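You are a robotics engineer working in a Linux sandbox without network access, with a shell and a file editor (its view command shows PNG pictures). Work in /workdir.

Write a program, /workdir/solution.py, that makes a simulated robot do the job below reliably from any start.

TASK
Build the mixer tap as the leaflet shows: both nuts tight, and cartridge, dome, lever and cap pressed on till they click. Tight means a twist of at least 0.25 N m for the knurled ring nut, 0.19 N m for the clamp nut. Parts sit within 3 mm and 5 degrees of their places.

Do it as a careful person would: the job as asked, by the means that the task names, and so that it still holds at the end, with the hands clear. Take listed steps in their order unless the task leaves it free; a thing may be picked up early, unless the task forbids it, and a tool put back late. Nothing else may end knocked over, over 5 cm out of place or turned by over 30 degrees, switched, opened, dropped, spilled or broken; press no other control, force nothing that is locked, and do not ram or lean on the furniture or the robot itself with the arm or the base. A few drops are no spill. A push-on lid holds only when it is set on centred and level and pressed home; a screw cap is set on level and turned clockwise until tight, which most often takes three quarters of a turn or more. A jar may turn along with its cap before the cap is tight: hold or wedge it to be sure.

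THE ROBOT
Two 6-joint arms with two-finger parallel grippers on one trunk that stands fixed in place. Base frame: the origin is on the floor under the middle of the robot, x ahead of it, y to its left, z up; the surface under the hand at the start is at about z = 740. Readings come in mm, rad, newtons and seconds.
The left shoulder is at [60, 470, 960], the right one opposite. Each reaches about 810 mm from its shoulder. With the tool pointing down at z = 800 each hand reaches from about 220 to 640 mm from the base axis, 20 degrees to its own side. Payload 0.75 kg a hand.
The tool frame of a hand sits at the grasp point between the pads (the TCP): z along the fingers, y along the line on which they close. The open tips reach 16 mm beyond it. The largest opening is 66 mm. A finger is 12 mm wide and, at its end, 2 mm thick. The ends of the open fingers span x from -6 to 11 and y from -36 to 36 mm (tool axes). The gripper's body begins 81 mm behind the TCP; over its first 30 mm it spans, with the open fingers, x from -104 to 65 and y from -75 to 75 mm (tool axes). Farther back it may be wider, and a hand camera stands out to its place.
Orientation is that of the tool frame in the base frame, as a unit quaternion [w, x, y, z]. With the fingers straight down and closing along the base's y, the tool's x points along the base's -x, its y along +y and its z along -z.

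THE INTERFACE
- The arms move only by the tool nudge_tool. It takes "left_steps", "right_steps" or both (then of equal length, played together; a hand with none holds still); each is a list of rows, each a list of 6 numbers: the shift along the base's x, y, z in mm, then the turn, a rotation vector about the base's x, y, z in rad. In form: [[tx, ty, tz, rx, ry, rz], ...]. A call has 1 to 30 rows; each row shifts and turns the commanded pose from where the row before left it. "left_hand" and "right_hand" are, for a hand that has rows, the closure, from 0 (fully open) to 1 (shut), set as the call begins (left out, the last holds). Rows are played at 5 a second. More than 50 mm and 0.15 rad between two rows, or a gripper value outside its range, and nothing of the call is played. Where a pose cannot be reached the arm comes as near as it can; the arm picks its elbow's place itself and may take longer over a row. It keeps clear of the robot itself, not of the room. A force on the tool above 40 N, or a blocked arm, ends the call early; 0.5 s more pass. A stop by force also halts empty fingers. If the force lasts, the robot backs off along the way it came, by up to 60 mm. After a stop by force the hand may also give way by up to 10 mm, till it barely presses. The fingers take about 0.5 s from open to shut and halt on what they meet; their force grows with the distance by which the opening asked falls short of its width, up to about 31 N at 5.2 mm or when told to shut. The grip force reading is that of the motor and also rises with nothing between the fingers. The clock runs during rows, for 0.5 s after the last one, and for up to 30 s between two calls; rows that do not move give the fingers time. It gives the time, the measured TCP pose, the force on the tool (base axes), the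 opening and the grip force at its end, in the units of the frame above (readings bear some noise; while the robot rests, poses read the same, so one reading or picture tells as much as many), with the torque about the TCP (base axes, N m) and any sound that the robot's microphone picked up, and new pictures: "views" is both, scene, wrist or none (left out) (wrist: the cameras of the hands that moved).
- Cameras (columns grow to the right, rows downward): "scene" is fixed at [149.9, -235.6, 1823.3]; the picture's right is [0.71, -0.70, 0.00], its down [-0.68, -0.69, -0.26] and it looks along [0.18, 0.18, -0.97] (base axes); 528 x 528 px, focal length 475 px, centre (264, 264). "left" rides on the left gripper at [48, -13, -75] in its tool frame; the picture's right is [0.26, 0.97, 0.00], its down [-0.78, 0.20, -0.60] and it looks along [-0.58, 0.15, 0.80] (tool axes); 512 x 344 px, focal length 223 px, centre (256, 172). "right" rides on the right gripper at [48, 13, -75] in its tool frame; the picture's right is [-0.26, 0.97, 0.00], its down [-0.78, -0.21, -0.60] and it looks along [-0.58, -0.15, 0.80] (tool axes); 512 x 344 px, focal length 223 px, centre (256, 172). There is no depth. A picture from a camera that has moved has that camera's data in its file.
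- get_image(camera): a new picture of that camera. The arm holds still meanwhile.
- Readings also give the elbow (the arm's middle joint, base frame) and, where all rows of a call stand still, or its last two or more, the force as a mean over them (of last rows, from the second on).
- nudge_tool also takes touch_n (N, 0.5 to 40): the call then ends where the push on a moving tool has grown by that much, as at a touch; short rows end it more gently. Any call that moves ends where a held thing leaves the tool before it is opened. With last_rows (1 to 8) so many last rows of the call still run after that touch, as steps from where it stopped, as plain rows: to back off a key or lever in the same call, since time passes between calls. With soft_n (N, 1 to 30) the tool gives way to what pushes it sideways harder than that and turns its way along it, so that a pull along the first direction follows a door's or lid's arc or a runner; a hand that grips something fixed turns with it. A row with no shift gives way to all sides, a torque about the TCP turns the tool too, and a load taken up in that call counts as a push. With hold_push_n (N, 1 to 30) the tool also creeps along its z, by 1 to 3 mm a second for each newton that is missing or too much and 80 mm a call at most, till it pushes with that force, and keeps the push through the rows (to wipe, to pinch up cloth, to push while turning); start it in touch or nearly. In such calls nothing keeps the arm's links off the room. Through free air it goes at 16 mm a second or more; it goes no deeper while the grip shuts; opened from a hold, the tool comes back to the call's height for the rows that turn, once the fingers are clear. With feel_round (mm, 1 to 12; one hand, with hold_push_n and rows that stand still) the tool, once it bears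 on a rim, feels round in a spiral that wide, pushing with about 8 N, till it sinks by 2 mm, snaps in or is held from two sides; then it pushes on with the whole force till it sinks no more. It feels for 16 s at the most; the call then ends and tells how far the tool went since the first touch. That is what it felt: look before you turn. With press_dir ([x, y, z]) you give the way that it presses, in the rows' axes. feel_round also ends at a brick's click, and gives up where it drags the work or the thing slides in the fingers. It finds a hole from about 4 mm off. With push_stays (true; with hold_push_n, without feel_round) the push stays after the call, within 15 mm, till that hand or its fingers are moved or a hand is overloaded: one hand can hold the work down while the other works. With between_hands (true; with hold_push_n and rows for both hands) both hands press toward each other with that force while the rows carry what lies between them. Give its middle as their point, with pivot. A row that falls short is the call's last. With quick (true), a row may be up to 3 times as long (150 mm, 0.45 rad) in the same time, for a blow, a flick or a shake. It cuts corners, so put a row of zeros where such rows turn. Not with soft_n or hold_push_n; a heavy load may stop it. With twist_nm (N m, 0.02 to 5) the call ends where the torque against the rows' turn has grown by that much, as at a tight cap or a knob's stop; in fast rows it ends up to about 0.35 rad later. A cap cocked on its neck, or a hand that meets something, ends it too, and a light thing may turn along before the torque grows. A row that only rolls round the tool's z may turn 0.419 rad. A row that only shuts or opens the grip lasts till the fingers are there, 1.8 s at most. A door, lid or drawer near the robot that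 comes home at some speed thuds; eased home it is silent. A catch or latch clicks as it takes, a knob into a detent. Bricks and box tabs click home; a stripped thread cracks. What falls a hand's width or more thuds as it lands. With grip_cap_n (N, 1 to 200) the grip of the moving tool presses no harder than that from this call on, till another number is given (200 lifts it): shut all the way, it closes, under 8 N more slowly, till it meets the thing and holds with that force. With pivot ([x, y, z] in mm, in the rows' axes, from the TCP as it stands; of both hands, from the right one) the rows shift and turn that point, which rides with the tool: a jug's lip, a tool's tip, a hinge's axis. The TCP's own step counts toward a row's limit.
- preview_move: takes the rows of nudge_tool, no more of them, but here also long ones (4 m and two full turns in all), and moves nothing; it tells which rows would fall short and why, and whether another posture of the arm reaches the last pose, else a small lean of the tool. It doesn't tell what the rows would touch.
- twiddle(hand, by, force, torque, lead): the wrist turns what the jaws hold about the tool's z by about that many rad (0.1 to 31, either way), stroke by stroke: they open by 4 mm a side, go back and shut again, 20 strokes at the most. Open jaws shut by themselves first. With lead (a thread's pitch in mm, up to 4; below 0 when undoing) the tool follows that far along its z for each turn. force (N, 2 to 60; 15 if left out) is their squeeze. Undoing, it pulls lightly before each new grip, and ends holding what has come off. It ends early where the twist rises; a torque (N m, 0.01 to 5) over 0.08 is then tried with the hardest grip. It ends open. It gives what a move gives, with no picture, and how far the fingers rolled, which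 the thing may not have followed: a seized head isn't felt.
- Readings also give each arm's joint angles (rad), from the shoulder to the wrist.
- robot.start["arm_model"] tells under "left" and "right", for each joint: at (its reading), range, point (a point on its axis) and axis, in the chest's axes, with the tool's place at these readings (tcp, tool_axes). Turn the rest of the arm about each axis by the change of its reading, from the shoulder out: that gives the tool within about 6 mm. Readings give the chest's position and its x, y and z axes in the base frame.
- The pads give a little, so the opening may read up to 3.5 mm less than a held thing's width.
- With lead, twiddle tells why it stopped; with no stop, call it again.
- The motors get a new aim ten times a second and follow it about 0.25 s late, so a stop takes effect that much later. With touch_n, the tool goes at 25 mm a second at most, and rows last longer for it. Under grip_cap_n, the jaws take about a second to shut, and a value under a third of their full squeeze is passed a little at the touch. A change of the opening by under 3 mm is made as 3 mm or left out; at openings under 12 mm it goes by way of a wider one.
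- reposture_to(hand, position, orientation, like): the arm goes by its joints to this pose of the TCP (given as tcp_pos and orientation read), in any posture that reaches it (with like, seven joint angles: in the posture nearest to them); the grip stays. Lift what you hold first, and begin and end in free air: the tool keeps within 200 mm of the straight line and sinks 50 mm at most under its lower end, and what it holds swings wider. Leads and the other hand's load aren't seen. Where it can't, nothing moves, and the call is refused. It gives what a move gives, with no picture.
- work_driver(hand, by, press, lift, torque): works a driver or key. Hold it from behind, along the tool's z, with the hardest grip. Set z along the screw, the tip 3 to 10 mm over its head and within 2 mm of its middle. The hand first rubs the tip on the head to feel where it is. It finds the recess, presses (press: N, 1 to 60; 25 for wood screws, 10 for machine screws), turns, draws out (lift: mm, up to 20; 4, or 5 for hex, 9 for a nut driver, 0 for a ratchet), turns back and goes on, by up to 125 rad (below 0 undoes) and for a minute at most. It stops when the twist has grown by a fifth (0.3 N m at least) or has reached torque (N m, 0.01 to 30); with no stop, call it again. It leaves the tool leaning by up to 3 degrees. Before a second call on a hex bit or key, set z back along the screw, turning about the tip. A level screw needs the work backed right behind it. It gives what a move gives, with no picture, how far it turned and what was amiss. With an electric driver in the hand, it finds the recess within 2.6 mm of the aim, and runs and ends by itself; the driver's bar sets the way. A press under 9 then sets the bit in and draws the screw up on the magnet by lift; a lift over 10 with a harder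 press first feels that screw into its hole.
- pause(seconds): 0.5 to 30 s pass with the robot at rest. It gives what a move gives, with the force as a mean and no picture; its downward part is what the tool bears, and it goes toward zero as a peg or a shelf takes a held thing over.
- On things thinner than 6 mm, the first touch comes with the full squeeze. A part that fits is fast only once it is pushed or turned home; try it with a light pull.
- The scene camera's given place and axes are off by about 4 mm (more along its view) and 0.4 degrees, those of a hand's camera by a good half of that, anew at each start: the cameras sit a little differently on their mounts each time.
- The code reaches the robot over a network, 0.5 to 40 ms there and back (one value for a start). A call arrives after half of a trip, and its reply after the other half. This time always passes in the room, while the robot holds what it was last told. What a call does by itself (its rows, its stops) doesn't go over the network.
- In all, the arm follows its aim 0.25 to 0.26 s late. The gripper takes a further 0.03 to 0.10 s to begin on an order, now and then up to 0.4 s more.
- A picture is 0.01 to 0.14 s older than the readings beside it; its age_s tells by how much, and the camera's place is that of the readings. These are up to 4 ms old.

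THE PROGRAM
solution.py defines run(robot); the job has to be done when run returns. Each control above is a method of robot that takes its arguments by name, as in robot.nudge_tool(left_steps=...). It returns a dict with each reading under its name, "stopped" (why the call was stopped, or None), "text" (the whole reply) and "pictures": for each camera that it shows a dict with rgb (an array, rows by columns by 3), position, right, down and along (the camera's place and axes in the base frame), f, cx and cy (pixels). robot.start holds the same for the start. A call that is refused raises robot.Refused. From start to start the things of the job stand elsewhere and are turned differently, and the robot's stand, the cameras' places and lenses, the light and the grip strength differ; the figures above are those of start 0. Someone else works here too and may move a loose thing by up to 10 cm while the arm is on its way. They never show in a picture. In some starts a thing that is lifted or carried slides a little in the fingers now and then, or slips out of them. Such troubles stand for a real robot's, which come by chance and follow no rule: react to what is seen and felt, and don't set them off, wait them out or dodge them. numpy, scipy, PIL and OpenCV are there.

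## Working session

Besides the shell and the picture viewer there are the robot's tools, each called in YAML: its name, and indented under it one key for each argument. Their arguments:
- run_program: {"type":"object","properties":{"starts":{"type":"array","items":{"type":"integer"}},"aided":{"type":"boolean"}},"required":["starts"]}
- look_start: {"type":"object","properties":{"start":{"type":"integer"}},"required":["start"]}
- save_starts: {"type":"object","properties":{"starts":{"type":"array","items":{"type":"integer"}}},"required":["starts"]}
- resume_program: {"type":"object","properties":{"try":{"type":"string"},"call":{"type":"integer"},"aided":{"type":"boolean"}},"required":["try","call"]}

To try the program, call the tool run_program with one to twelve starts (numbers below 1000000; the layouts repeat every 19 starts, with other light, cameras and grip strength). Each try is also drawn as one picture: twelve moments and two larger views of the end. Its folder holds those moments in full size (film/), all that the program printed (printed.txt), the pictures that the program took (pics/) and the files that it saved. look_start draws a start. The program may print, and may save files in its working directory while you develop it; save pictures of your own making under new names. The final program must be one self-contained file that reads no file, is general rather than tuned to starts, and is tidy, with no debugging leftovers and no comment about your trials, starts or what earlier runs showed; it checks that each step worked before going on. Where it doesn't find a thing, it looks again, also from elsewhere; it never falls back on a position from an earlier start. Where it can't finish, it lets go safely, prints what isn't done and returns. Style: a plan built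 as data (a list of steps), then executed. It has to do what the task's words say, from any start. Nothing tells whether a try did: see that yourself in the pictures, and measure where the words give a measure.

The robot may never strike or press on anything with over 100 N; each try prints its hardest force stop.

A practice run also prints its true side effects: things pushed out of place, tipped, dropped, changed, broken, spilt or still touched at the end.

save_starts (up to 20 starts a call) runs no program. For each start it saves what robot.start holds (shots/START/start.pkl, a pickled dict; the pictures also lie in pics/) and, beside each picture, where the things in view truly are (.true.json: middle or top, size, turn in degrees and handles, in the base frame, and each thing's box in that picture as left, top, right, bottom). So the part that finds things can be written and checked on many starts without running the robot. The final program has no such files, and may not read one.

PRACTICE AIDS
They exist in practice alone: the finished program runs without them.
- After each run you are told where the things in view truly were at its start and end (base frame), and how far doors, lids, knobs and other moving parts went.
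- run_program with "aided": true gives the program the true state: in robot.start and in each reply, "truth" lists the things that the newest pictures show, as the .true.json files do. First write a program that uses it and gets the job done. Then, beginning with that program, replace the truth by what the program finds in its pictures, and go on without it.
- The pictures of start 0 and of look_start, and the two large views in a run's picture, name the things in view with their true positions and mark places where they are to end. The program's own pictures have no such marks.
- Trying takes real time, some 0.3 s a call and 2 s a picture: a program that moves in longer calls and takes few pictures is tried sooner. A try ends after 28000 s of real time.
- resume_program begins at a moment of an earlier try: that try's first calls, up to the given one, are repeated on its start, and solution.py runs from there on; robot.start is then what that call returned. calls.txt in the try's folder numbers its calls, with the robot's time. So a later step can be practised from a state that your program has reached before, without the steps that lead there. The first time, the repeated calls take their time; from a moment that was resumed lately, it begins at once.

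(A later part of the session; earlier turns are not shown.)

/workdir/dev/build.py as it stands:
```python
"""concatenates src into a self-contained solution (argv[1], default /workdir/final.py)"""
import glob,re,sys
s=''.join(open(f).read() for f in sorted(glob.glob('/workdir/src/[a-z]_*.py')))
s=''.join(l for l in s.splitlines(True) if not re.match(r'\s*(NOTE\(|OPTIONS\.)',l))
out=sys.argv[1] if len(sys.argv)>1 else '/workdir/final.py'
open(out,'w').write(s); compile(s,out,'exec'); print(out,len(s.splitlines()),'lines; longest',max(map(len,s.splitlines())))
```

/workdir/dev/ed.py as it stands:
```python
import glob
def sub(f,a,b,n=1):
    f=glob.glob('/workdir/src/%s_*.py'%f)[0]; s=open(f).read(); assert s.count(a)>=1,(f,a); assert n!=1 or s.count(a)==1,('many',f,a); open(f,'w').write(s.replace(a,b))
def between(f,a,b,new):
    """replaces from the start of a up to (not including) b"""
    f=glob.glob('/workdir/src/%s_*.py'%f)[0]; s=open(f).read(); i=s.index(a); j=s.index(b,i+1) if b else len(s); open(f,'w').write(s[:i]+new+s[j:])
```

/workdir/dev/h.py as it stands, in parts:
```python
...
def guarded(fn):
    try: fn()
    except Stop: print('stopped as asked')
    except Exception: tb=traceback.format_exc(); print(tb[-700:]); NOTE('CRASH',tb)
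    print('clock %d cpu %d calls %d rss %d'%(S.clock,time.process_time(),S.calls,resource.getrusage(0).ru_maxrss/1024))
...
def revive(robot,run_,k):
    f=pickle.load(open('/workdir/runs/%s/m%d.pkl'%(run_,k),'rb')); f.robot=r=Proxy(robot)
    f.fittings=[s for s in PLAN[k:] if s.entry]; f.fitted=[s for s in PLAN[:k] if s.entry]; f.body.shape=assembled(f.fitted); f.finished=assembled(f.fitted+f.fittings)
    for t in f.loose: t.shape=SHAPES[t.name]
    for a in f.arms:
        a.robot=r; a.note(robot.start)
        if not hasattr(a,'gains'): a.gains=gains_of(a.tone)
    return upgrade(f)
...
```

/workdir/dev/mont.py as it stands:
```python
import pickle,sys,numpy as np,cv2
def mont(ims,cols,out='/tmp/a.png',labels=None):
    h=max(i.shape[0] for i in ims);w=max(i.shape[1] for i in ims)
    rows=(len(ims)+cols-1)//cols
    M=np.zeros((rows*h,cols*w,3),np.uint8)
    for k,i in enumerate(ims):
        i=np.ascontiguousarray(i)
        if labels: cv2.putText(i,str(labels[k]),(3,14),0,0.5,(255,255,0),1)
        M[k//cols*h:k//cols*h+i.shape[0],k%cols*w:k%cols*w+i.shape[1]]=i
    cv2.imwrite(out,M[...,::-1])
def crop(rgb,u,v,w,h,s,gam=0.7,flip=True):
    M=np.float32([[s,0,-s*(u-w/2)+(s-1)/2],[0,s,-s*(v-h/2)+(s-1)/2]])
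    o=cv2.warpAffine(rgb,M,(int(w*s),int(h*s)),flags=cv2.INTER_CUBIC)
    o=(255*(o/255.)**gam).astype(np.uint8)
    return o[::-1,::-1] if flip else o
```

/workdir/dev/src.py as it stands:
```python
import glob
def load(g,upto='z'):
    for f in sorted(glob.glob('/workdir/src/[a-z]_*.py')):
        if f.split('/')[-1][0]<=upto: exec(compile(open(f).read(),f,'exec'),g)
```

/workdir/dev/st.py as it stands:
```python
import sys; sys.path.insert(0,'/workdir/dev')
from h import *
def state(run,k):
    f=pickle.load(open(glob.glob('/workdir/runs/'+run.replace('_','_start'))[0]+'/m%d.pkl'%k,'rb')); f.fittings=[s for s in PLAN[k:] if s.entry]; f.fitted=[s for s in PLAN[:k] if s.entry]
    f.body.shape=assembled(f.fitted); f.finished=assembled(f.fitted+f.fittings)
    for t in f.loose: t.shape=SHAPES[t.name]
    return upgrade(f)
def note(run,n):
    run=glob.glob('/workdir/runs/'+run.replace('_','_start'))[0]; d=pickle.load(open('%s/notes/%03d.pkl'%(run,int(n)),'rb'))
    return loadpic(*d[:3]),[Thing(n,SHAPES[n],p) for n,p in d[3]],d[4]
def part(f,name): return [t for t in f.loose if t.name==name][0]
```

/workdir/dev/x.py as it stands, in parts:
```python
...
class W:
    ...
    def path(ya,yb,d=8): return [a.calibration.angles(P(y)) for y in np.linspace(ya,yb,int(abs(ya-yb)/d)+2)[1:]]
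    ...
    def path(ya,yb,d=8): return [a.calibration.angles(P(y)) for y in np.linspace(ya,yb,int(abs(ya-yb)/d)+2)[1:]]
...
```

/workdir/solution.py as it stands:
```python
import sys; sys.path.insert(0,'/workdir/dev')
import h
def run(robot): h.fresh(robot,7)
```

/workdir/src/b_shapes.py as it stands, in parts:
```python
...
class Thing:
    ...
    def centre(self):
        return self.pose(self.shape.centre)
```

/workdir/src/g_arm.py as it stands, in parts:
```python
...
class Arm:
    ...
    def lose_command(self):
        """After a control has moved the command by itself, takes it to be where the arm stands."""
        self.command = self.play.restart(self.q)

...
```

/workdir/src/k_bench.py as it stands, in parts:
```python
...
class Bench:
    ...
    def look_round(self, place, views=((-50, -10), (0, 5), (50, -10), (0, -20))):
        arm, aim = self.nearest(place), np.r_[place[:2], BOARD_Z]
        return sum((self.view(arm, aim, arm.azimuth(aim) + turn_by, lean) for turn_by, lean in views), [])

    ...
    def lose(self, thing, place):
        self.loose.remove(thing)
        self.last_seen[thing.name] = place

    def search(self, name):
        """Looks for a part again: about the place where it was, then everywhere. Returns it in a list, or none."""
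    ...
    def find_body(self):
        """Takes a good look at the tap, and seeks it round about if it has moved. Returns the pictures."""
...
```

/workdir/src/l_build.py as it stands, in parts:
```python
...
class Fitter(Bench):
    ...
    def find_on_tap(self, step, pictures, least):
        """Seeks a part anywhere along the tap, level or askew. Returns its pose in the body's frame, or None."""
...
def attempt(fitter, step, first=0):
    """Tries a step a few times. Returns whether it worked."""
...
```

```bash
cd /workdir; python3 dev/build.py /workdir/solution.py; sed -n '/STEP fit the lower/,/STEP make room/p' runs/058_start218/log.txt | cut -c1-230; grep -n "TROUBLE\|searched" runs/058_start212/log.txt | cut -c1-200
```

```text
/workdir/solution.py 2350 lines; longest 140
230.3 STEP fit the lower slide ring (4) cpu 44 calls 103
230.3 pick left slide ring (0 10 0) [361.2 216.6 766.7] tilt 0.01 slant 10.00 
236.3 see slide ring 0.90 [-0.1 0.1 0.0] [-0.0 -0.0 -0.0] #10 
242.4 at [0.3 0.2 -0.4] [-4.2 3.1 3.6] 
254.9    !! stopped in row 7 (left hand): the held thing left the tool; the commanded pose is now the measured one 
254.9 TROUBLE the left arm was stopped: stopped in row 7 (left hand): the held thing left the tool; the commanded pose is now the measured one 
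271.5 body 0.71 plate 146.20 [-0.4 0.0 -0.0] -0.02 #11 
271.5 on tap? slide ring 0.46 [-1.9 -2.1 114.8] 32.39 -4.85 #12 
288.3 searched slide ring False () #13 slide ring [461.4 216.6 766.6] t0 0.00
383.6 searched slide ring True () #14 slide ring [461.4 216.6 766.6] t0 0.00
383.6 pick left slide ring (0 10 0) [461.4 216.6 766.6] tilt 0.01 slant 10.00 
403.6 see slide ring 0.90 [-0.4 0.2 0.1] [-0.0 -0.0 -0.0] #15 
409.6 at [-0.7 0.4 -0.2] [-7.4 5.7 3.9] 
420.3 load slide ring 53.00 0.47 [-0.1 0.0 -0.0] [0.2 -0.3 -0.2] #16 
420.3 body 0.53 plate 44.58 [0.1 0.0 -0.0] 0.04 #17 
426.2 over left (0 10 0) 9.67 [0.7 -0.4 135.4 0.1 -0.2] 
427.8 lower [1.1 -0.6 130.7 -0.3 -0.4] [-9.2 12.0 3.6] 
431.5 early wiggle [1.2 -0.9 130.7 -0.7 -0.4] [-1.7 2.8 5.0] 
433.0 lower [1.5 -0.9 130.4 -0.9 -0.7] [-2.1 2.2 10.5] 
438.2 wiggle 9 [1.1 -0.8 130.3 -0.1 -0.3] [-2.7 3.0 7.9] 
443.4 wiggle 12 [3.0 -0.7 127.9 0.1 -0.2] [5.8 -5.9 9.4] 
448.6 wiggle 15 [2.2 2.7 125.3 0.4 0.0] [1.9 -0.1 15.8] 
450.1 lower [4.5 0.8 122.3 -0.3 -0.4] [0.8 1.3 22.3] 
455.4 wiggle 9 [4.0 1.2 122.4 -0.1 -0.4] [0.4 0.6 8.9] 
460.6 wiggle 12 [3.9 2.2 121.8 -0.2 -0.1] [5.7 -6.9 16.1] 
462.1 wiggle 15 [4.5 2.7 120.6 -0.0 -0.2] [-0.3 1.6 13.9] 
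463.8 lower [4.9 2.4 120.4 -0.9 -0.9] [3.2 -2.4 15.2] 
469.1 wiggle 9 [4.3 2.7 120.3 -0.1 -0.5] [-6.0 8.7 7.1] 
474.3 wiggle 12 [4.0 2.7 119.8 0.0 -0.2] [9.6 -9.8 14.1] 
479.5 wiggle 15 [4.2 2.9 119.3 -0.1 -0.3] [4.5 -3.7 13.1] 
484.8 wiggle 20 [4.3 3.0 118.9 -0.2 -0.1] [7.2 -8.0 21.0] 
484.8 TROUBLE the slide ring does not go on 
485.7 set down slide ring [440.3 139.6 756.0] tilt 0.00 slant 10.00 
493.1 load slide ring 53.00 0.86 [-0.9 0.3 -9.3] [-0.1 -7.7 0.0] #18 
497.1 down [1.5 -0.6 9.5] [-4.4 6.0 15.8] 
502.1 see slide ring 0.87 [-0.1 -0.1 0.0] [-0.0 -0.0 0.0] #19 
503.0 pick left slide ring (0 10 0) [443.1 138.0 759.5] tilt 0.01 slant 10.01 
506.2 see slide ring 0.87 [0.2 -0.1 0.0] [-0.0 -0.0 0.0] #20 
512.0 at [-1.0 0.5 0.3] [-6.5 5.5 1.7] 
522.1 load slide ring 53.40 0.50 [-0.0 0.2 -0.4] [0.3 -0.5 -0.4] #21 
522.1 body 0.60 plate 42.75 [-0.0 -0.0 -0.0] 0.06 #22 
523.4 over left (0 10 0) 8.66 [0.1 0.0 135.0 0.2 -0.0] 
524.9 lower [1.2 0.3 130.6 -0.4 -0.4] [6.8 -8.7 1.5] 
528.6 early wiggle [0.5 -1.0 134.1 -0.7 -0.5] [-6.8 8.3 -3.3] 
530.2 wiggle 9 [-0.1 0.7 129.9 0.4 0.1] [0.6 -1.2 7.5] 
531.7 lower [2.9 0.4 129.8 -0.6 -0.7] [7.4 -9.9 3.1] 
536.9 wiggle 9 [3.0 1.1 127.5 0.0 0.3] [9.1 -9.9 11.7] 
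542.1 wiggle 12 [2.9 0.2 126.3 -0.3 -0.2] [10.1 -12.6 14.3] 
547.4 wiggle 15 [3.1 0.3 125.9 0.4 -0.2] [1.9 -1.5 12.6] 
548.9 lower [3.0 0.2 126.0 -0.5 -0.9] [11.8 -13.8 5.0] 
554.1 wiggle 9 [2.6 0.5 126.1 -0.1 -0.3] [-0.7 0.9 7.1] 
559.3 wiggle 12 [2.6 0.4 125.8 0.1 -0.6] [0.5 -1.0 9.1] 
564.6 wiggle 15 [3.1 0.1 124.8 0.0 -0.5] [3.3 -2.3 11.9] 
569.8 wiggle 20 [3.3 0.2 124.3 0.1 -0.3] [10.4 -12.1 17.0] 
569.8 TROUBLE the slide ring does not go on 
570.7 set down slide ring [440.3 139.6 756.0] tilt 0.00 slant 10.00 
578.0 load slide ring 53.00 0.92 [-1.1 0.2 -1.9] [0.6 1.8 -0.9] #23 
581.8 down [-0.2 0.7 2.4] [-7.1 6.3 8.4] 
586.6 see slide ring 0.88 [-0.1 -0.0 0.1] [-0.0 -0.0 -0.0] #24 
587.6 pick left slide ring (0 10 0) [440.2 140.1 759.6] tilt 0.01 slant 10.01 
590.8 see slide ring 0.89 [-0.3 -0.0 0.0] [-0.0 -0.0 0.0] #25 
596.1 at [0.5 0.1 0.2] [0.9 -1.1 0.6] 
606.5 load slide ring 53.80 0.52 [-0.1 0.3 -0.5] [0.3 -0.4 -0.4] #26 
606.5 body 0.71 plate 40.86 [-0.4 0.4 -0.0] 0.00 #27 
608.7 over left (0 10 0) 9.42 [-0.3 -0.6 136.0 -0.1 0.3] 
610.2 lower [0.9 0.1 124.6 0.1 -0.0] [14.7 -16.6 -0.6] 
611.8 lower [0.8 0.1 115.7 -0.1 -0.3] [13.9 -16.6 -0.4] 
613.3 lower [1.3 -0.9 107.1 0.0 -0.1] [-10.7 14.4 1.7] 
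614.9 lower [1.1 -0.7 103.5 -0.3 -0.3] [5.2 -6.9 11.7] 
620.1 wiggle 9 [0.9 -0.3 102.3 -0.0 0.1] [-8.4 9.6 6.8] 
621.6 lower [1.0 -0.4 101.9 -0.5 -0.1] [1.2 -1.3 14.0] 
626.9 wiggle 9 [-0.3 0.7 96.2 0.5 0.3] [-4.5 5.5 2.0] 
628.4 lower [-0.6 0.5 81.6 0.2 0.0] [2.4 -3.2 1.4] 
629.9 lower [0.1 -0.1 72.1 0.0 -0.1] [-1.6 1.6 3.7] 
631.4 lower [-0.5 0.3 61.1 0.1 0.0] [-5.2 5.3 1.9] 
632.9 lower [0.5 -0.7 52.7 -0.1 -0.2] [-1.1 0.3 3.9] 
634.4 lower [0.3 -0.5 43.1 -0.3 -0.1] [0.7 -0.2 3.4] 
640.7    jump [0.1 0.2 -2.6 0.0 1.6 -0.0] [2.2 -3.4 -3.8] 
640.7 STEP make room for the spout (5) cpu 67 calls 300
90:454.1 searched spout False (([504.3 -295.6 784.9] 6.92)) #29 spout [504.3 -295.6 784.9] t6 0.65
```

View /workdir/runs/058_start218/notes/012.jpg

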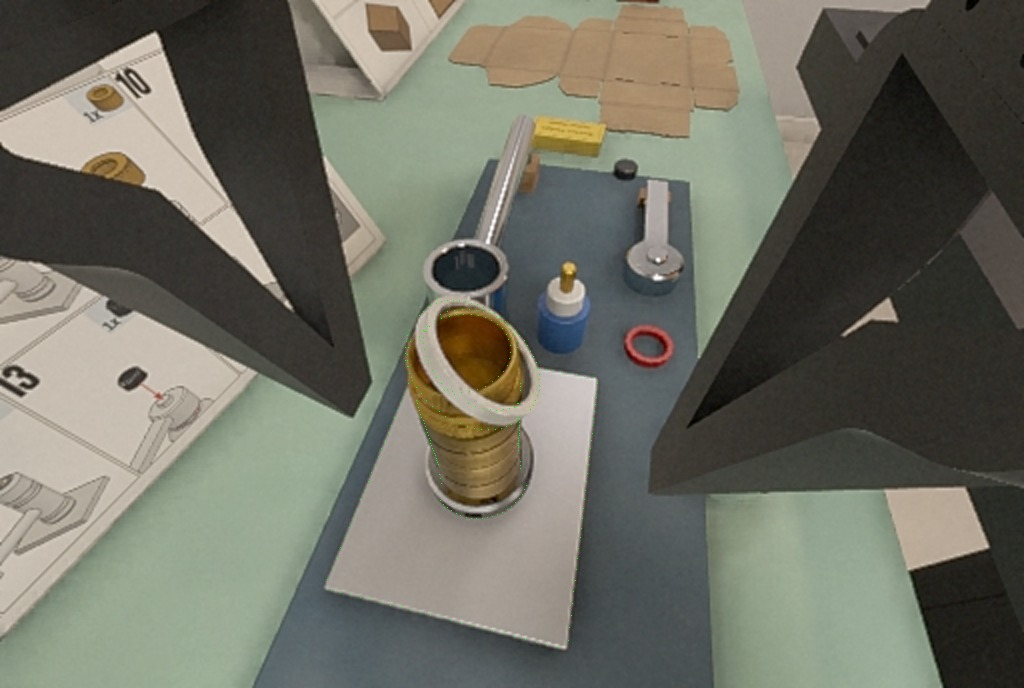

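```bash
cd /workdir; sed -n '/STEP make room/,$p' runs/058_start218/log.txt | cut -c1-200 | head -40; cat dev/n.py; grep -n "^24[2-9]\|^25[0-9]" runs/058_start218/trace.txt | cut -c1-250
```

```text
640.7 STEP make room for the spout (5) cpu 67 calls 300
640.7 pick right dome (0 -25 0) [292.1 -38.0 768.1] tilt 26.99 slant 1.99 
646.8    jump [-0.2 -0.4 2.8 -0.1 -1.3 -0.4] [4.2 -0.4 2.2] 
652.0 see dome 0.70 [-1.0 0.3 0.7] [0.0 0.3 0.0] #28 
657.2 at [0.2 0.6 0.4] [1.5 1.1 3.3] 
660.6 set down dome [404.4 -232.4 756.0] tilt 0.00 slant 25.00 
666.3 load dome 53.80 0.74 [0.1 -0.1 -0.3] [0.2 -0.0 0.7] #29 
669.4 down [-0.3 0.3 1.2] [-7.5 -5.1 7.3] 
674.2 see dome 0.83 [-0.2 0.2 0.1] [-0.0 0.0 0.0] #30 
674.2 STEP fit the spout (6) cpu 69 calls 317
674.2 pick right spout (0 0 270) [475.0 -168.3 788.1] tilt 1.49 slant 1.49 
678.1 see spout 0.62 [0.4 0.7 0.4] [0.5 -0.8 0.3] #31 
685.3 at [0.8 0.3 1.1] [-12.0 -9.9 1.2] 
688.7 set down spout [248.8 -61.0 743.3] tilt 6.88 slant 6.88 
696.0 load spout 55.80 0.63 [2.3 -0.6 -0.8] [0.5 2.0 0.8] #32 
698.9 down [0.9 -0.7 0.5] [1.2 1.1 9.7] 
703.7 see spout 0.57 [1.5 -1.6 -0.0] [0.0 0.0 -0.8] #33 
703.7 pick right spout (0 -20 270) [249.9 -126.7 768.9] tilt 6.89 slant 20.31 
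706.7 see spout 0.68 [-0.5 0.2 0.0] [0.0 -0.0 0.1] #34 
713.8 at [-0.3 0.8 -0.0] [1.5 1.6 4.5] 
725.2 load spout 55.80 0.49 [-1.9 0.3 3.4] [-0.5 0.1 -0.4] #35 
725.2 body 0.71 plate 42.91 [0.6 -0.0 0.0] 0.16 #36 
726.7 over right (0 -20 270) 20.07 [0.7 -0.1 135.1 -0.2 -0.4] 
728.2 lower [0.5 -0.2 121.5 -0.3 -0.3] [1.9 2.1 1.4] 
729.7 lower [0.6 0.2 111.6 -0.2 -0.2] [2.9 2.7 3.0] 
731.2 lower [-0.6 1.0 102.0 0.3 0.1] [2.3 2.8 1.0] 
732.8 lower [-0.3 0.5 89.5 -0.1 0.3] [1.5 0.9 1.7] 
734.3 lower [-0.4 0.9 78.5 0.0 0.1] [3.8 3.5 1.5] 
735.8 lower [-0.6 0.1 67.4 -0.0 0.2] [1.0 0.3 1.8] 
737.3 lower [-0.7 -0.1 54.9 0.1 0.3] [1.0 2.3 1.4] 
738.8 lower [-0.1 0.2 44.0 0.1 0.2] [5.0 3.1 8.0] 
740.1 lower [0.2 0.6 43.6 0.2 0.2] [1.1 -1.7 15.1] 
745.4 wiggle 9 [-0.2 0.1 43.4 -0.1 0.2] [-1.4 -3.5 10.1] 
750.6 wiggle 12 [-0.1 0.5 42.9 0.2 0.3] [-8.6 -8.8 11.1] 
755.8 wiggle 15 [0.0 0.8 41.3 0.4 0.5] [-1.4 -0.7 13.8] 
761.0 wiggle 20 [0.3 0.8 38.5 0.1 0.2] [-2.8 -1.9 17.6] 
766.7 STOP (7)
"""n.py run n n n [crop]: montage of note pictures -> /tmp/a.png"""
import sys,glob,pickle,cv2,numpy as np; sys.path.insert(0,'/workdir/dev')
from mont import mont
ims,lab=[],[]; run=None; sc=.5; crop=None
for a in sys.argv[1:]:
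    if a.startswith('s='): sc=float(a[2:]); continue
    if a.startswith('c='): crop=list(map(int,a[2:].split(','))); continue
    if '_' in a: run=glob.glob('/workdir/runs/'+a.replace('_','_start'))[0]; continue
    im=cv2.imread('%s/notes/%03d.jpg'%(run,int(a)))[...,::-1]
    if crop: im=im[crop[1]:crop[3],crop[0]:crop[2]]
    ims.append(cv2.resize(im,None,fx=sc,fy=sc,interpolation=cv2.INTER_AREA)); lab.append(run.split('start')[1]+'#'+a)
mont(ims,min(len(ims),max(1,1540//max(i.shape[1] for i in ims))),labels=lab)
108:242.4 l follow<settle<approach n2 [360.9 219.0 780.5] sp230 miss [0.3 0.2 -0.0] dq [0.0 0.0 -0.1 0.1 0.1 0.0] lead [-0.2 -0.7 -0.3 -0.6 0.6 0.4] off [0.7 -1.0 -1.5] F[-4.2 3.1 3.6] w66 
109:244.1 l shut<pick<bring n5 [361.8 219.9 780.5] sp230  lead [-0.3 -0.7 -0.3 -0.5 0.6 0.3] off [0.7 -1.0 -1.5] F[-1.7 3.5 3.7] w53 
110:245.8 l follow<go<move n6 [360.2 217.0 804.3] sp228 miss [-1.7 -2.9 -0.2] dq [-0.5 0.1 -0.0 -0.1 -0.2 0.3] lead [0.1 -2.3 -0.5 -0.1 0.8 -0.1] off [0.7 -1.0 -1.5] F[2.5 -1.1 -5.8] w53 
111:254.9 l follow<go<travel n39 [433.1 9.8 918.8] sp16 miss [-1.9 1.7 -0.5] dq [-0.0 -0.6 1.2 0.0 -0.3 -0.4] lead [-0.1 -0.6 -1.2 -0.0 0.5 0.1] off [0.0 0.0 0.0] F[-5.0 5.7 -1.4] w0 stopped in row 7 (left hand): the held thing left the tool; the com
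112:255.8 l relax<recover<do n2 [433.1 9.8 918.9] sp16  lead [-0.1 -1.4 -0.7 -0.0 0.3 -0.2] off [0.0 0.0 0.0] F[-4.5 5.4 -2.0] w0 
113:257.7 l open<recover<do n3 [433.1 9.9 917.0] sp17  lead [-0.1 -1.4 -1.1 -0.0 0.7 -0.2] off [0.0 0.0 0.0] F[-6.6 7.3 -2.4] w12 
114:259.6 l follow<recover<do n7 [432.4 10.9 959.6] sp3 miss [-0.6 1.0 -2.4] dq [0.0 0.1 0.1 -0.0 0.3 0.3] lead [-0.1 -0.7 -1.1 0.0 0.3 -0.3] off [0.0 0.0 0.0] F[-11.8 13.2 -3.2] w12 
```

```bash
cd /workdir; grep -H "on tap?" runs/0[345]*/log.txt | grep -v "spout\|lever" | sed 's/runs.//;s/.log.txt//' | cut -c1-150 | awk '{k=$4" "$5; if (k!="base seal") print}' ; echo; grep -h "on tap? base seal" runs/0[45]*/log.txt | awk '{printf "%s ", $6}'; echo; grep -H -B3 "on tap? lever\|on tap? spout" runs/0[345]*/log.txt | grep -A3 TROUBLE | sed 's/runs.//;s/.log.txt//' | cut -c1-150 | grep "on tap"
```

```text
034_start39:309.5 on tap? base ring 0.30 [0.9 -0.6 19.3] 0.27 -0.00 #18 T[491.0 -100.0 781.0] t0 y-52
034_start39:322.4 on tap? base ring 0.27 [1.5 0.8 97.1] 12.22 -0.55 #20 T[491.0 -100.0 781.0] t0 y-52
034_start40:262.2 on tap? base ring 0.38 [1.7 1.1 19.7] 0.67 -0.01 #14 T[491.0 -100.0 781.0] t0 y-165
034_start40:274.8 on tap? base ring 0.41 [1.9 1.1 19.6] 0.68 -0.02 #16 T[491.0 -100.0 781.0] t0 y-165
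034_start40:370.4 on tap? slide ring 0.65 [0.2 -0.3 30.8] 0.50 -0.00 #24 T[491.0 -99.0 790.0] t0 y-29
034_start41:323.8 on tap? base ring 0.29 [2.1 2.4 93.6] 11.90 -0.66 #21 T[491.0 -99.0 781.0] t0 y-75
034_start41:336.5 on tap? base ring 0.32 [1.8 1.3 99.6] 10.15 -0.30 #23 T[491.0 -99.0 781.0] t0 y-75
042_start110:338.9 on tap? base ring 0.40 [1.0 0.3 101.6] 3.38 -0.07 #18 T[528.0 95.0 770.0] t162 y85
047_start110:334.1 on tap? base ring 0.37 [1.8 0.2 101.0] 2.93 -0.05 #2 T[528.0 95.0 770.0] t162 y85
058_start218:271.5 on tap? slide ring 0.46 [-1.9 -2.1 114.8] 32.39 -4.85 #12 

0.82 0.76 0.61 0.82 0.81 0.83 0.81 0.77 0.81 0.97 0.76 0.80 0.74 0.95 0.77 0.79 0.76 0.79 0.77 0.92 0.84 0.77 0.83 
```

```bash
cd /workdir; cat src/f_fit.py src/d_vision.py; cat src/c_models.py; grep -n "25[4-9]\.\|27[01]\." runs/058_start218/calls.txt | cut -c1-160
```

```text
# ---------------------------------------------------------------- fitting models to pictures

ON_A_SURFACE = (15, 15, 0.01, 0.001, 0.001, 15)   # how far a pose may be off: x, y, z in mm, turns about them in degrees


def stiffness(spread):
    return np.diag(1 / np.r_[spread[:3], np.radians(spread[3:])] ** 2)


def nudged(pose, step):
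    return Pose(pose.p + step[:3], turn(step[3:]) @ pose.R)


def offset(pose, origin):
    return np.r_[pose.p - origin.p, turn_of(pose.R @ origin.R.T)]


def agreement(picture, edges, within=0.9):
    """The weight of the matched edges that lie on the model's outline."""
    miss = picture.misfit(edges.points, edges, 1)[0]
    return (edges.weights * np.exp(-(miss / within) ** 4)).sum()


def fit(thing, pictures, spread, spans=(6, 4, 3, 2), others=(), guess=None):
    """Moves a thing onto its edges in the pictures. Returns the share of its outline that was found there."""
    guess = thing.pose if guess is None else guess
    prior = spread if np.ndim(spread) == 2 else stiffness(spread)
    for span in spans:
        matched, back = [(p, p.match(thing, span, others)) for p in pictures], thing.pose.inv
        local = [back(edges.points) for _, edges in matched]
        for _ in range(3):
            normal, push = prior.copy(), -prior @ offset(thing.pose, guess)
            for (picture, edges), points in zip(matched, local):
                edges.points = thing.pose(points)
                miss, weight, pull = picture.misfit(edges.points, edges, max(0.4, span * 0.2))
                slopes = np.c_[pull, np.cross(edges.points - thing.pose.p, pull)]
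                normal += slopes.T @ (slopes * weight[:, None])
                push += slopes.T @ (weight * miss)
            thing.pose = nudged(thing.pose, np.linalg.solve(normal, push))
    for (_, edges), points in zip(matched, local):
        edges.points = thing.pose(points)
    return sum(agreement(*m) for m in matched) / (sum(edges.sought for _, edges in matched) + 3)


def calibrate(calibration, pictures, fixed, loose, spans):
    """Adjusts a calibration, and the loose things with it, till the pictures' edges fit. Returns the share that does."""
    count, things = len(calibration.values), fixed + loose
    guesses, size = [thing.pose for thing in loose], len(calibration.values) + 6 * len(loose)
    slots = {thing: slice(count + 6 * k, count + 6 * k + 6) for k, thing in enumerate(loose)}
    for span in spans:
        matched = [(p, t, p.match(t, span, things)) for p in pictures for t in things]
        local = [thing.pose.inv(edges.points) for _, thing, edges in matched]
        for _ in range(3):
            normal, push = np.zeros((size, size)), np.zeros(size)
            normal[:count, :count] = np.diag(calibration.SPREAD ** -2.0)
            push[:count] = -calibration.values / calibration.SPREAD ** 2
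            for (thing, slot), guess in zip(slots.items(), guesses):
                normal[slot, slot] = stiffness(ON_A_SURFACE)
                push[slot] = -normal[slot, slot] @ offset(thing.pose, guess)
            for (picture, thing, edges), points in zip(matched, local):
                edges.points = thing.pose(points)
                miss, weight, pull = picture.misfit(edges.points, edges, max(0.4, span * 0.2))
                slopes = np.zeros((len(miss), size))
                slopes[:, :count] = calibration.slopes(picture, edges.points, pull)
                if thing in slots:
                    slopes[:, slots[thing]] = np.c_[pull, np.cross(edges.points - thing.pose.p, pull)]
                normal += slopes.T @ (slopes * weight[:, None])
                push += slopes.T @ (weight * miss)
            step = np.linalg.solve(normal, push)
            calibration.values = calibration.values + step[:count]
            for thing, slot in slots.items():
                thing.pose = nudged(thing.pose, step[slot])
            for picture in pictures:
                calibration.place(picture)
    return sum(agreement(p, edges) for p, _, edges in matched) / (sum(edges.sought for *_, edges in matched) + 3)


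def rough_calibration(calibration, pictures, things):
    """Tries the wrist's joint zeros on a grid, for the best fit of the things' outlines in blurred pictures."""
    degrees = np.arange(-7.5, 7.6, 1.5)
    zeros = np.radians(grid(degrees, degrees, degrees[1:-1] * 1.3))
    scores = -0.5 * ((zeros / calibration.SPREAD[3:6]) ** 2).sum(1) * 0.1
    for picture in pictures:
        axes, pivots, _ = calibration.linkage.chain(picture.angles)
        turns = Rotation.from_rotvec(zeros @ axes[3:]).as_matrix()
        for thing in things:
            points, _, normals, _, weights, rows = picture.expect(thing)
            moved = np.einsum("nj,hjk->hnk", points - pivots[4], turns) + pivots[4]
            rise = picture.rise(3.0, picture.project(moved), normals, thing.shape.wires[rows, 12:15])
            scores += (np.clip(rise * 25, 0, 1) * weights).sum(1)
    calibration.values[3:6] = zeros[scores.argmax()]
    for picture in pictures:
        calibration.place(picture)


# ---------------------------------------------------------------- pictures and edges

# One finger in the tool frame, y counted outward from its pad: the blade and the bulge behind it.
FINGER_HULLS = [
    np.array([(x, y, z) for x, z, deep in ((5, 17, 3), (-6, 17, 3), (-28, -53, 27), (12, -29, 27)) for y in (0, deep)], float),
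    np.array([(x, y, z) for x, z in ((12, -29), (20, -35), (23, -44), (23, -60), (10, -70), (-28, -53), (-28, -74))
              for y in (0, 27)], float)]


@dataclass
class Edges:
    """Points of a model, and the edges in a picture that they were matched with."""
    points: np.ndarray
    normals: np.ndarray
    targets: np.ndarray
    weights: np.ndarray
    sought: float       # the weight of all points that should have shown


def tinted(slopes, tints):
    """How much of a change in colour goes toward the tints."""
    return np.minimum(norm(slopes), np.where(norm(tints) > 0, (slopes * tints).sum(-1), np.inf))


class Picture:
    def __init__(self, data, gains=1):
        self.rgb = data["rgb"]
        self.balance(gains)
        self.f, self.centre = data["f"], np.array([data["cx"], data["cy"]]) - 0.5
        axes = Rotation.from_matrix(np.c_[data["right"], data["down"], data["along"]]).as_matrix()
        self.camera = self.given = Pose(data["position"], axes)
        self.free = np.ones(self.rgb.shape[:2], np.uint8)

    def balance(self, gains):
        self.image = cv2.GaussianBlur(self.rgb * np.float32(gains), (0, 0), 0.7)

    def mask_fingers(self, tool, opening):
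        self.free[:] = 1
        for side, hull in itertools.product((1, -1), FINGER_HULLS):
            corners = self.project(tool((hull + Y * opening / 2) * [1, side, 1]))
            cv2.fillConvexPoly(self.free, cv2.convexHull(corners.astype(np.int32)), 0)
        self.free = cv2.erode(self.free, np.ones((7, 7), np.uint8))

    def project(self, points):
        d = (points - self.camera.p) @ self.camera.R
        return np.clip(self.centre + self.f * d[..., :2] / np.maximum(d[..., 2:], 1e-3), -3000, 3000)

    def sample(self, pixels, image=None):
        """The image's values at any array of pixel places."""
        image = self.image if image is None else image
        flat = pixels.reshape(-1, 2).astype(np.float32)
        padded = np.zeros((len(flat) // 512 + 1, 512, 2), np.float32)
        padded.reshape(-1, 2)[:len(flat)] = flat
        values = cv2.remap(image, padded, None, cv2.INTER_LINEAR, borderMode=cv2.BORDER_CONSTANT)
        return values.reshape(-1, *image.shape[2:])[:len(flat)].reshape(pixels.shape[:-1] + image.shape[2:])

    def shows(self, pixels):
        inside = np.all((pixels > 3) & (pixels < np.array(self.free.shape[::-1]) - 4), axis=-1)
        return inside & (self.sample(pixels, self.free) > 0)

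    @functools.lru_cache(10)
    def slopes(self, blur):
        """How each colour's logarithm changes per pixel, to the right and downward."""
        image = cv2.GaussianBlur(np.log(self.image + 12), (0, 0), blur)
        return [cv2.Sobel(image, cv2.CV_32F, *way, scale=1 / 8) * self.free[..., None] for way in ((1, 0), (0, 1))]

    def rise(self, blur, pixels, normals, tints):
        """How steeply the picture takes on the tints, going inward across an outline."""
        slope = -sum(self.sample(pixels, self.slopes(blur)[k]) * normals[..., k:k + 1] for k in (0, 1))
        return tinted(slope, tints)

    def expect(self, thing, others=()):
        """The visible pieces of a thing's outline: points, pixels, ways out and along, weights, rows of its wires."""
        wires, eye = thing.shape.wires, thing.pose.inv(self.camera.p)
        points, out, shown = outline(wires, eye)
        rows = np.flatnonzero(shown & self.shows(self.project(thing.pose(points))))
        rows = rows[~thing.shape.hides(Shape.beside(wires, points, out)[rows], eye)]
        points, out = thing.pose(points), out @ thing.pose.R.T
        for other in others:
            if other is not thing and len(rows):
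                back = other.pose.inv
                rows = rows[~other.shape.hides(back(points[rows] + out[rows]), back(self.camera.p))]
        points, out, wires = points[rows], out[rows], wires[rows]
        pixels = self.project(points)
        along = self.project(points + wires[:, 3:6] @ thing.pose.R.T * 0.1) - pixels
        weights = np.minimum(norm(along) * 10 * wires[:, 17] / 5, 1)
        along = unit(along)
        normals = along[:, ::-1] * [1, -1]
        normals *= np.sign(((self.project(points + out * 0.1) - pixels) * normals).sum(1, keepdims=True))
        return points, pixels, normals, along, weights, rows

    def match(self, thing, span, others=()):
        """Seeks, within span pixels across each visible piece of a thing's outline, the best edge."""
        points, pixels, normals, along, weights, rows = self.expect(thing, others)
        offsets, wires = np.arange(-span - 1, span + 1.1, 0.5), thing.shape.wires[rows]
        places = pixels[:, None] + normals[:, None] * offsets[:, None]
        profile = sum(self.sample(places + along[:, None] * k) for k in (-1.5, 0, 1.5)) / 3
        slope, offsets, tint = profile[:, :-2] - profile[:, 2:], offsets[1:-1], wires[:, None, 12:15]
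        rise = tinted(slope, tint)
        peak = (rise[:, 1:-1] >= rise[:, :-2]) & (rise[:, 1:-1] > rise[:, 2:])
        merit = rise[:, 1:-1] * peak * np.exp(-(offsets[1:-1] / span) ** 2)
        best, each = merit.argmax(1) + 1, np.arange(len(rows))
        before, at, after = (rise[each, best + k] for k in (-1, 0, 1))
        across = offsets[best] + np.clip(0.25 * (before - after) / np.minimum(before - 2 * at + after, -1e-6), -0.5, 0.5)
        targets = pixels + normals * across[:, None]
        good = (merit[each, best - 1] > 0) & (at > 3.5) & self.shows(targets)
        trust = weights * at ** 2 / (at ** 2 + 36)
        return Edges(points[good], normals[good], targets[good], trust[good], weights.sum())

    def misfit(self, points, edges, scale):
        """The edges' distances from the points (pixels), their robust weights, and the pixels per mm of shift."""
        miss = ((edges.targets - self.project(points)) * edges.normals).sum(1)
        d = (points - self.camera.p) @ self.camera.R
        pull = self.f / d[:, 2:] * np.c_[edges.normals, -(edges.normals * d[:, :2]).sum(1) / d[:, 2]]
        return miss, edges.weights * 0.3 / (scale ** 2 + miss ** 2), pull @ self.camera.R.T


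# ---------------------------------------------------------------- the board and the tap's parts
# Each part's frame has its origin in the middle of its foot and z up, as it sits on the tap.

TABLE_Z, BOARD_Z = 740.0, 756.0
SLAB = Block((-105, -340, -16), (105, 340, 0))
RAILS = [Block((x - 34, y + dy - 3.5, 0), (x + 34, y + dy + 3.5, 7))
         for x, y in ((-50, 125), (-50, 210), (50, 210)) for dy in (-12, 12)]
RESTS = [Block((46, -325, 0), (78, -293, 21)), Block((-81, -301, 0), (-55, -283, 14))]
BOARD = Shape(frame(SLAB, DARK, 2.5, 8) + sum((frame(b, WOOD, 0.5) for b in RAILS + RESTS), []), [SLAB] + RAILS + RESTS)
PLATE = Block((-60, -75, 0), (60, 75, 14))
PIPE = np.array([(-27, 0, 27.5), (-202, 0, 50.3)])

SHAPES = {
    "body": Shape(frame(PLATE, BRIGHT, 1.0, 5, CREASE, False) + flanks((0, 0, 16), (0, 0, 100), 22, BRASS)
                  + rim(17.7, 127.6, IN, TOP, ANY, CREASE) + rim(20.2, 127.6, OUT, TOP, BRASS),
                  [PLATE, Tube(0, 22, 14, 97), Tube(17.7, 22, 97, 112), Tube(17.7, 20.2, 112, 128)], (0, 0, 20)),
    "base seal": Shape(rim(28, 5, OUT, TOP, DARK, radius=0.8) + rim(28, 0, OUT, FOOT, DARK, radius=0.8)
                       + rim(23, 5, IN, TOP, DARK, radius=1.2) + rim(23, 0, IN, FOOT, DARK, radius=1.2),
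                       [Tube(23, 28, 0, 5)], (0, 0, 2.5)),
    "base ring": Shape(rim(22.7, 12, IN, TOP, METAL, CREASE) + rim(29.5, 10, OUT, TOP, METAL, CREASE)
                       + rim(22.7, 1.5, IN, FOOT, METAL, UNDER) + rim(29.5, 0, OUT, FOOT, METAL, UNDER),
                       [Tube(22.7, 29.5, 0, 10), Tube(22.7, 27, 10, 12)], (0, 0, 5.5)),
    "slide ring": Shape(rim(27.5, 7, OUT, TOP, BRIGHT) + rim(27.4, 0.2, OUT, FOOT, BRIGHT)
                        + rim(23, 6.7, IN, TOP, BRIGHT) + rim(23.1, 0.8, IN, FOOT, BRIGHT),
                        [Tube(23, 27.5, 0, 7)], (0, 0, 3.5)),
    "spout": Shape(rim(22.6, 55.5, IN, TOP, METAL, CREASE) + rim(28, 55.7, OUT, TOP, METAL, CREASE)
                   + faint(rim(28, 0, OUT, FOOT, ANY, CREASE) + rim(22.6, 0, IN, FOOT, ANY, CREASE))
                   + flanks((0, 0, 2), (0, 0, 54), 23, METAL) + flanks(*PIPE, 9.5, METAL)
                   + posed(rim(11.3, 0, OUT, TOP, METAL), Pose(PIPE[1], swing(Z, PIPE[1] - PIPE[0])))
                   + flanks((-186, 0, 36), (-186, 0, 22), 10, ANY),
                   [Tube(22.6, 28, 0, 56), rod(*PIPE, 11.5), rod((-186, 0, 46), (-186, 0, 21), 11.5)], (-60, 0, 33)),
    "ring nut": Shape(rim(23, 11.7, IN, TOP, METAL, CREASE) + rim(27.9, 11.7, OUT, TOP, METAL, CREASE),
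                      [Tube(23, 27.9, 0, 12)], (0, 0, 6)),
    "cartridge": Shape(flanks((0, 0, 2), (0, 0, 36), 17.5, BLUE) + rim(17.5, 0.5, OUT, FOOT, BLUE, radius=1)
                       + rim(17.5, 36.8, OUT, TOP, BLUE, radius=1) + rim(12, 49.7, OUT, TOP, BRIGHT, radius=1)
                       + flanks((0, 0, 40), (0, 0, 49), 12, BRIGHT)
                       + flanks((0, 0, 53), (0, 0, 67), 4.4, BRASS) + rim(4.4, 68.5, OUT, TOP, BRASS),
                       [Tube(0, 17.5, 0, 38), Tube(0, 12, 38, 50.5), Tube(0, 4.4, 50.5, 69)], (0, 0, 24)),
    "clamp nut": Shape(rim(24.7, 20.3, OUT, TOP, BRASS, CREASE, 1) + rim(12.3, 21, IN, TOP, BRASS, CREASE)
                       + rim(24.5, 0.3, OUT, FOOT, BRASS, CREASE) + rim(21, 0, IN, FOOT, BRASS, CREASE),
                       [Tube(21, 24.5, 0, 18), Tube(12.3, 24.5, 18, 21)], (0, 0, 13)),
    "limiter ring": Shape(rim(16, 8, OUT, TOP, RED) + rim(15.7, 0, OUT, FOOT, RED)
                          + rim(12.3, 8, IN, TOP, RED) + rim(12.7, 0.6, IN, FOOT, RED), [Tube(12.4, 16, 0, 8)], (0, 0, 4)),
    "dome": Shape(rim(16.4, 32, IN, TOP, METAL, CREASE) + rim(28, 24.8, OUT, TOP, METAL, CREASE)
                  + faint(rim(28, 0, OUT, FOOT, ANY, CREASE) + rim(25, 0, IN, FOOT, ANY, CREASE)),
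                  [Tube(25, 28, 0, 25), Tube(16.4, 25, 25, 28), Tube(16.4, 20, 28, 32)], (0, 0, 17)),
    "lever": Shape(rim(21.9, 19.5, OUT, TOP, METAL, CREASE) + rim(7.8, 25.7, OUT, TOP, ANY, CREASE)
                   + faint(rim(22, 0, OUT, FOOT, ANY, CREASE))
                   + line((-25, 9, 19.6), (-108, 9, 19.6), Y, Z, METAL, CREASE)
                   + line((-25, -9, 19.6), (-108, -9, 19.6), -Y, Z, METAL, CREASE)
                   + line((-110, -8, 19.6), (-110, 8, 19.6), -X, Z, METAL, CREASE),
                   [Tube(0, 22, 0, 20), Tube(0, 7.8, 20, 27), Block((-110, -9, 14), (-20, 9, 20))], (-16, 0, 12)),
    "cap": Shape(rim(12.1, 10.2, OUT, TOP, DARK, radius=1) + rim(12, 0, OUT, FOOT, DARK)
                 + rim(8.6, 0, IN, FOOT, ANY, CREASE) + flanks((0, 0, 1), (0, 0, 9), 12, DARK),
                 [Tube(8.6, 12, 0, 7), Tube(0, 12, 7, 10.5)], (0, 0, 6)),
}
POINTED = ("spout", "lever")      # the other parts are round
RINGS = ("base seal", "base ring", "slide ring", "ring nut", "limiter ring")    # from afar, they look the same either way up


def joined(tap, name, height):
    """The shape of the tap with one more part on it. Of the added edges only those of coloured parts are relied on."""
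    shape, seat = SHAPES[name], Pose(Z * height)
    coloured = shape.wires[abs(norm(shape.wires[:, 12:15]) - 1) < 0.01]
    return Shape([tap.wires] + posed([coloured], seat), tap.solids + [Placed(shape, seat)], tap.centre)
114:114 254.9 s nudge_tool
115:115 255.8 s nudge_tool
116:116 257.7 s nudge_tool
117:117 259.6 s nudge_tool
122:122 270.8 s nudge_tool
123:123 271.5 s nudge_tool
```

```bash
cd /workdir; python3 - <<'E'
import sys; sys.path.insert(0,'dev')
from ed import *
between('l','''        least = 0.5 if step.part in COLOURS''','''        if pose is None:
            return False
        self.last_seen.pop''','''        pose = self.find_on_tap(step, self.find_body(), 0.5 if step.part in COLOURS else 0.4 if step.part in POINTED else 0.6)
        if pose is None and not self.search(step.part):     # once the bench is ruled out, a faint outline will do
            pose = self.find_on_tap(step, self.find_body() + self.look_round(self.body.pose.p, ((0, 5),)), 0.25)
''')
E
cat > solution.py <<'E'
import sys; sys.path.insert(0,'/workdir/dev')
import h
from h import *
def run(robot):
    def go():
        f=revive(robot,'058_start218',4)
        t=min([t for t in f.loose if t.name=='slide ring'],key=lambda t:t.centre[0]); f.lose(t,f.body.pose.p)
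        for a in f.arms: a.lose_command()
        print(attempt(f,PLAN[4],first=1))
    guarded(go)
E
```

```text
(no output)
```

resume_program:
  try: "058_start218"
  call: 118

```text
start 218: the program ran to its end; ended at 693 s after 193 calls; force stops 0; side effects: none; picture: runs/059_start218/film.png
truly, at the start (base frame, mm): base seal middle [366.0, 126.0, 765.0], turned -90.0 degrees; base ring middle [479.0, 137.0, 762.0], turned 172.0 degrees; slide ring middle [366.0, 211.0, 766.0], turned -90.0 degrees; swivel spout middle [478.0, -200.0, 787.0], turned 0.0 degrees; slide ring middle [466.0, 211.0, 766.0], turned -90.0 degrees; limiter ring middle [348.0, -114.0, 760.0], turned -90.0 degrees; knurled ring nut middle [410.0, 337.0, 762.0], turned 41.0 degrees; tap cartridge middle [411.0, -114.0, 790.0], turned -90.0 degrees; clamp nut middle [515.0, 347.0, 760.0], turned 75.0 degrees; dome cover middle [297.0, -43.0, 767.0], turned -118.0 degrees; mixer lever middle [348.0, -233.0, 769.0], turned 0.0 degrees; lever cap middle [377.0, -336.0, 761.0], turned 123.0 degrees; tap body middle [441.0, 1.0, 820.0], turned -90.0 degrees; tap parts board middle [416.0, 1.0, 760.0], turned -90.0 degrees; leaflet middle [726.0, -19.0, 873.0], turned -103.0 degrees; fudge box middle [446.0, -412.0, 749.0], turned -3.0 degrees
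truly, at the end (base frame, mm): base seal middle [442.0, 1.0, 772.0], turned -134.0 degrees; base ring middle [441.0, 0.0, 781.0], turned 146.0 degrees; slide ring middle [442.0, 1.0, 865.0], turned -41.0 degrees; swivel spout middle [478.0, -200.0, 787.0], turned 0.0 degrees; slide ring middle [442.0, 1.0, 873.0], turned -57.0 degrees; limiter ring middle [348.0, -114.0, 760.0], turned -90.0 degrees; knurled ring nut middle [410.0, 337.0, 762.0], turned 41.0 degrees; tap cartridge middle [411.0, -114.0, 790.0], turned -90.0 degrees; clamp nut middle [515.0, 347.0, 760.0], turned 75.0 degrees; dome cover middle [297.0, -44.0, 767.0], turned -119.0 degrees; mixer lever middle [348.0, -233.0, 769.0], turned 0.0 degrees; lever cap middle [377.0, -336.0, 761.0], turned 123.0 degrees; tap body middle [441.0, 1.0, 820.0], turned -90.0 degrees; tap parts board middle [416.0, 1.0, 760.0], turned -90.0 degrees; brown mailer left front ear middle [269.0, -561.0, 741.0], turned to -0.0 degrees (shut 90.0, open 0.0); brown mailer left inner wall middle [358.0, -483.0, 741.0], turned to 0.0 degrees (shut 90.0, open 0.0)
truly, parts that move: brown mailer left front ear turns from 90 (shut) to 0 (open) degrees: -0 at the start, -0 to -0 on the way, -0 at the end; brown mailer left inner wall turns from 90 (shut) to 0 (open) degrees: 0 at the start, 0 to 0 on the way, 0 at the end; brown mailer left wall top turns from 90 (shut) to 0 (open) degrees: 0 at the start, 0 to 0 on the way, 0 at the end; brown mailer left outer wall turns from 90 (shut) to 0 (open) degrees: -0 at the start, -0 to -0 on the way, -0 at the end
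fit the lower slide ring: the slide ring has slipped out of the left hand
fit the lower slide ring: the fingers closed to 13 mm on the slide ring
True
clock 693 cpu 43 calls 193 rss 436
```

```bash
cd /workdir; cut -c1-200 runs/059_start218/log.txt; sed -n 112,124p runs/058_start218/calls.txt
```

```text
272.5 body 0.71 plate 146.35 [-0.3 -0.1 -0.0] -0.05 #1 
272.5 on tap? slide ring 0.44 [-1.8 -2.1 114.6] 32.13 -4.78 #2 
289.5 searched slide ring False () #3 slide ring [461.4 216.6 766.6] t0 0.00
385.1 searched slide ring True () #4 slide ring [461.4 216.6 766.6] t0 0.00
410.9 body 0.71 plate 145.79 [-0.2 0.1 -0.0] -0.06 #5 
414.5 on tap? slide ring 0.83 [-4.1 -2.0 118.1] 41.94 -7.87 #6 
414.5 pick left slide ring (0 10 0) [461.4 216.6 766.6] tilt 0.01 slant 10.00 
418.8 see slide ring 0.91 [-0.4 0.3 0.0] [-0.0 -0.0 -0.0] #7 
425.8 at [-0.9 0.3 -0.3] [-6.6 3.9 4.9] 
436.7 load slide ring 53.00 0.45 [0.2 -0.0 0.0] [0.0 -0.4 -0.0] #8 
436.7 body 0.59 plate 45.24 [0.0 -0.0 -0.0] 0.06 #9 
443.0 over left (0 10 0) 9.57 [1.1 0.7 133.7 0.1 -0.3] 
444.5 lower [2.3 0.3 129.8 -0.5 -0.6] [4.8 -5.3 12.8] 
446.0 wiggle 9 [2.3 0.6 129.7 -0.3 -0.1] [-6.9 8.7 7.2] 
447.5 lower [3.1 0.3 128.9 -0.5 -0.3] [-11.3 14.1 8.9] 
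452.8 wiggle 9 [3.4 1.5 128.4 -0.1 0.0] [7.7 -8.9 15.2] 
458.0 wiggle 12 [3.8 1.6 127.8 0.1 0.1] [5.1 -4.5 13.6] 
463.2 wiggle 15 [3.2 2.8 126.5 -0.0 0.4] [-5.9 8.6 13.5] 
468.4 wiggle 20 [4.2 3.0 124.8 0.1 0.5] [5.4 -6.5 23.1] 
470.1 lower [3.9 2.8 125.0 -0.5 -0.6] [8.7 -9.5 8.0] 
475.4 wiggle 9 [3.8 3.2 124.4 -0.2 0.2] [8.8 -8.8 14.6] 
480.6 wiggle 12 [4.4 4.3 121.9 0.2 0.1] [3.4 -2.2 15.6] 
482.1 wiggle 15 [4.9 4.1 120.2 -0.0 0.1] [6.7 -7.2 12.9] 
483.8 lower [4.8 1.9 114.6 -0.4 -0.5] [6.2 -6.5 12.5] 
487.5 early wiggle [5.3 1.3 114.2 -0.8 -0.5] [4.9 -5.9 9.8] 
489.2 lower [5.7 0.7 114.0 -0.9 -1.0] [-8.4 12.2 9.2] 
490.7 TROUBLE the slide ring has slipped out of the left hand 
506.7 body 0.72 plate 145.81 [0.2 -0.1 -0.0] -0.05 #10 
506.7 on tap? slide ring 0.69 [3.1 1.7 130.6] 13.16 -0.69 #11 
506.7 pick left slide ring (0 5 0) [429.8 3.5 876.7] tilt 41.94 slant 39.87 
513.8 see slide ring 0.50 [2.1 1.2 1.4] [-0.8 0.3 -1.0] #12 
519.8 at [-0.8 -0.7 -0.5] [-1.6 3.8 0.3] 
526.1 TROUBLE the fingers closed to 13 mm on the slide ring 
541.9 body 0.79 plate 146.04 [0.4 0.0 -0.0] -0.20 #13 
541.9 on tap? slide ring 0.41 [-0.3 2.0 30.2] 0.36 0.00 #14 
563.7 searched slide ring False () #15 slide ring [440.0 8.5 890.0] t13 0.00
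664.7 searched slide ring True () #16 slide ring [440.0 8.5 890.0] t13 0.00
689.6 body 0.78 plate 146.91 [0.1 0.0 -0.0] -0.24 #17 
693.2 on tap? slide ring 0.41 [-0.7 2.0 29.8] 0.41 0.00 #18 
112 245.8 s nudge_tool
113 252.6 s nudge_tool
114 254.9 s nudge_tool
115 255.8 s nudge_tool
116 257.7 s nudge_tool
117 259.6 s nudge_tool
118 262.3 s nudge_tool
119 263.2 s nudge_tool
120 266.1 s nudge_tool
121 266.8 s nudge_tool
122 270.8 s nudge_tool
123 271.5 s nudge_tool
124 276.0 s nudge_tool
```

```bash
cd /workdir; python3 dev/build.py /workdir/solution.py; python3 dev/n.py 059_218 6 11 12 14 s=0.75; cat dev/k13.py | head -20
```

```text
/workdir/solution.py 2349 lines; longest 140
"""offline: a part lands in a stance here and there.  k13.py run k name stance count"""
import sys; sys.path.insert(0,'/workdir/dev')
from st import *
run,k,name,stance=sys.argv[1:5]; k=int(k); rng=np.random.default_rng(0)
for trial in range(int(sys.argv[5])):
    f=state(run,k); t=part(f,name)
    rests=list(f.rests(name,stance,f.relief(t),2)); rests=[r for r in rests if norm((r.p-f.body.pose.p)[:2])<300]
    t.pose=rests[rng.integers(len(rests))]; out='at %s'%t.centre
    def pick(arm,thing,grasp): f._p=(arm,thing,grasp); return True
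    def set_down(arm,tool,rest):
        global out
        a,t,g=f._p; out+=' | %s %s sl%d -> t%d sl%d'%(a.hand[0],g.kind,slant(t.pose@g.tool),angle(rest.z,Z),slant(tool)); t.pose=rest
    f.pick=pick; f.set_down=set_down; t0=time.time()
    try: a,t,g=f.prepare(f.fitting(name),f.relief); print(out,'  ok',a.hand,g.kind,'%.1fs'%(time.time()-t0))
    except Trouble as e: print(out,'  TROUBLE',e,'%.1fs'%(time.time()-t0))
```

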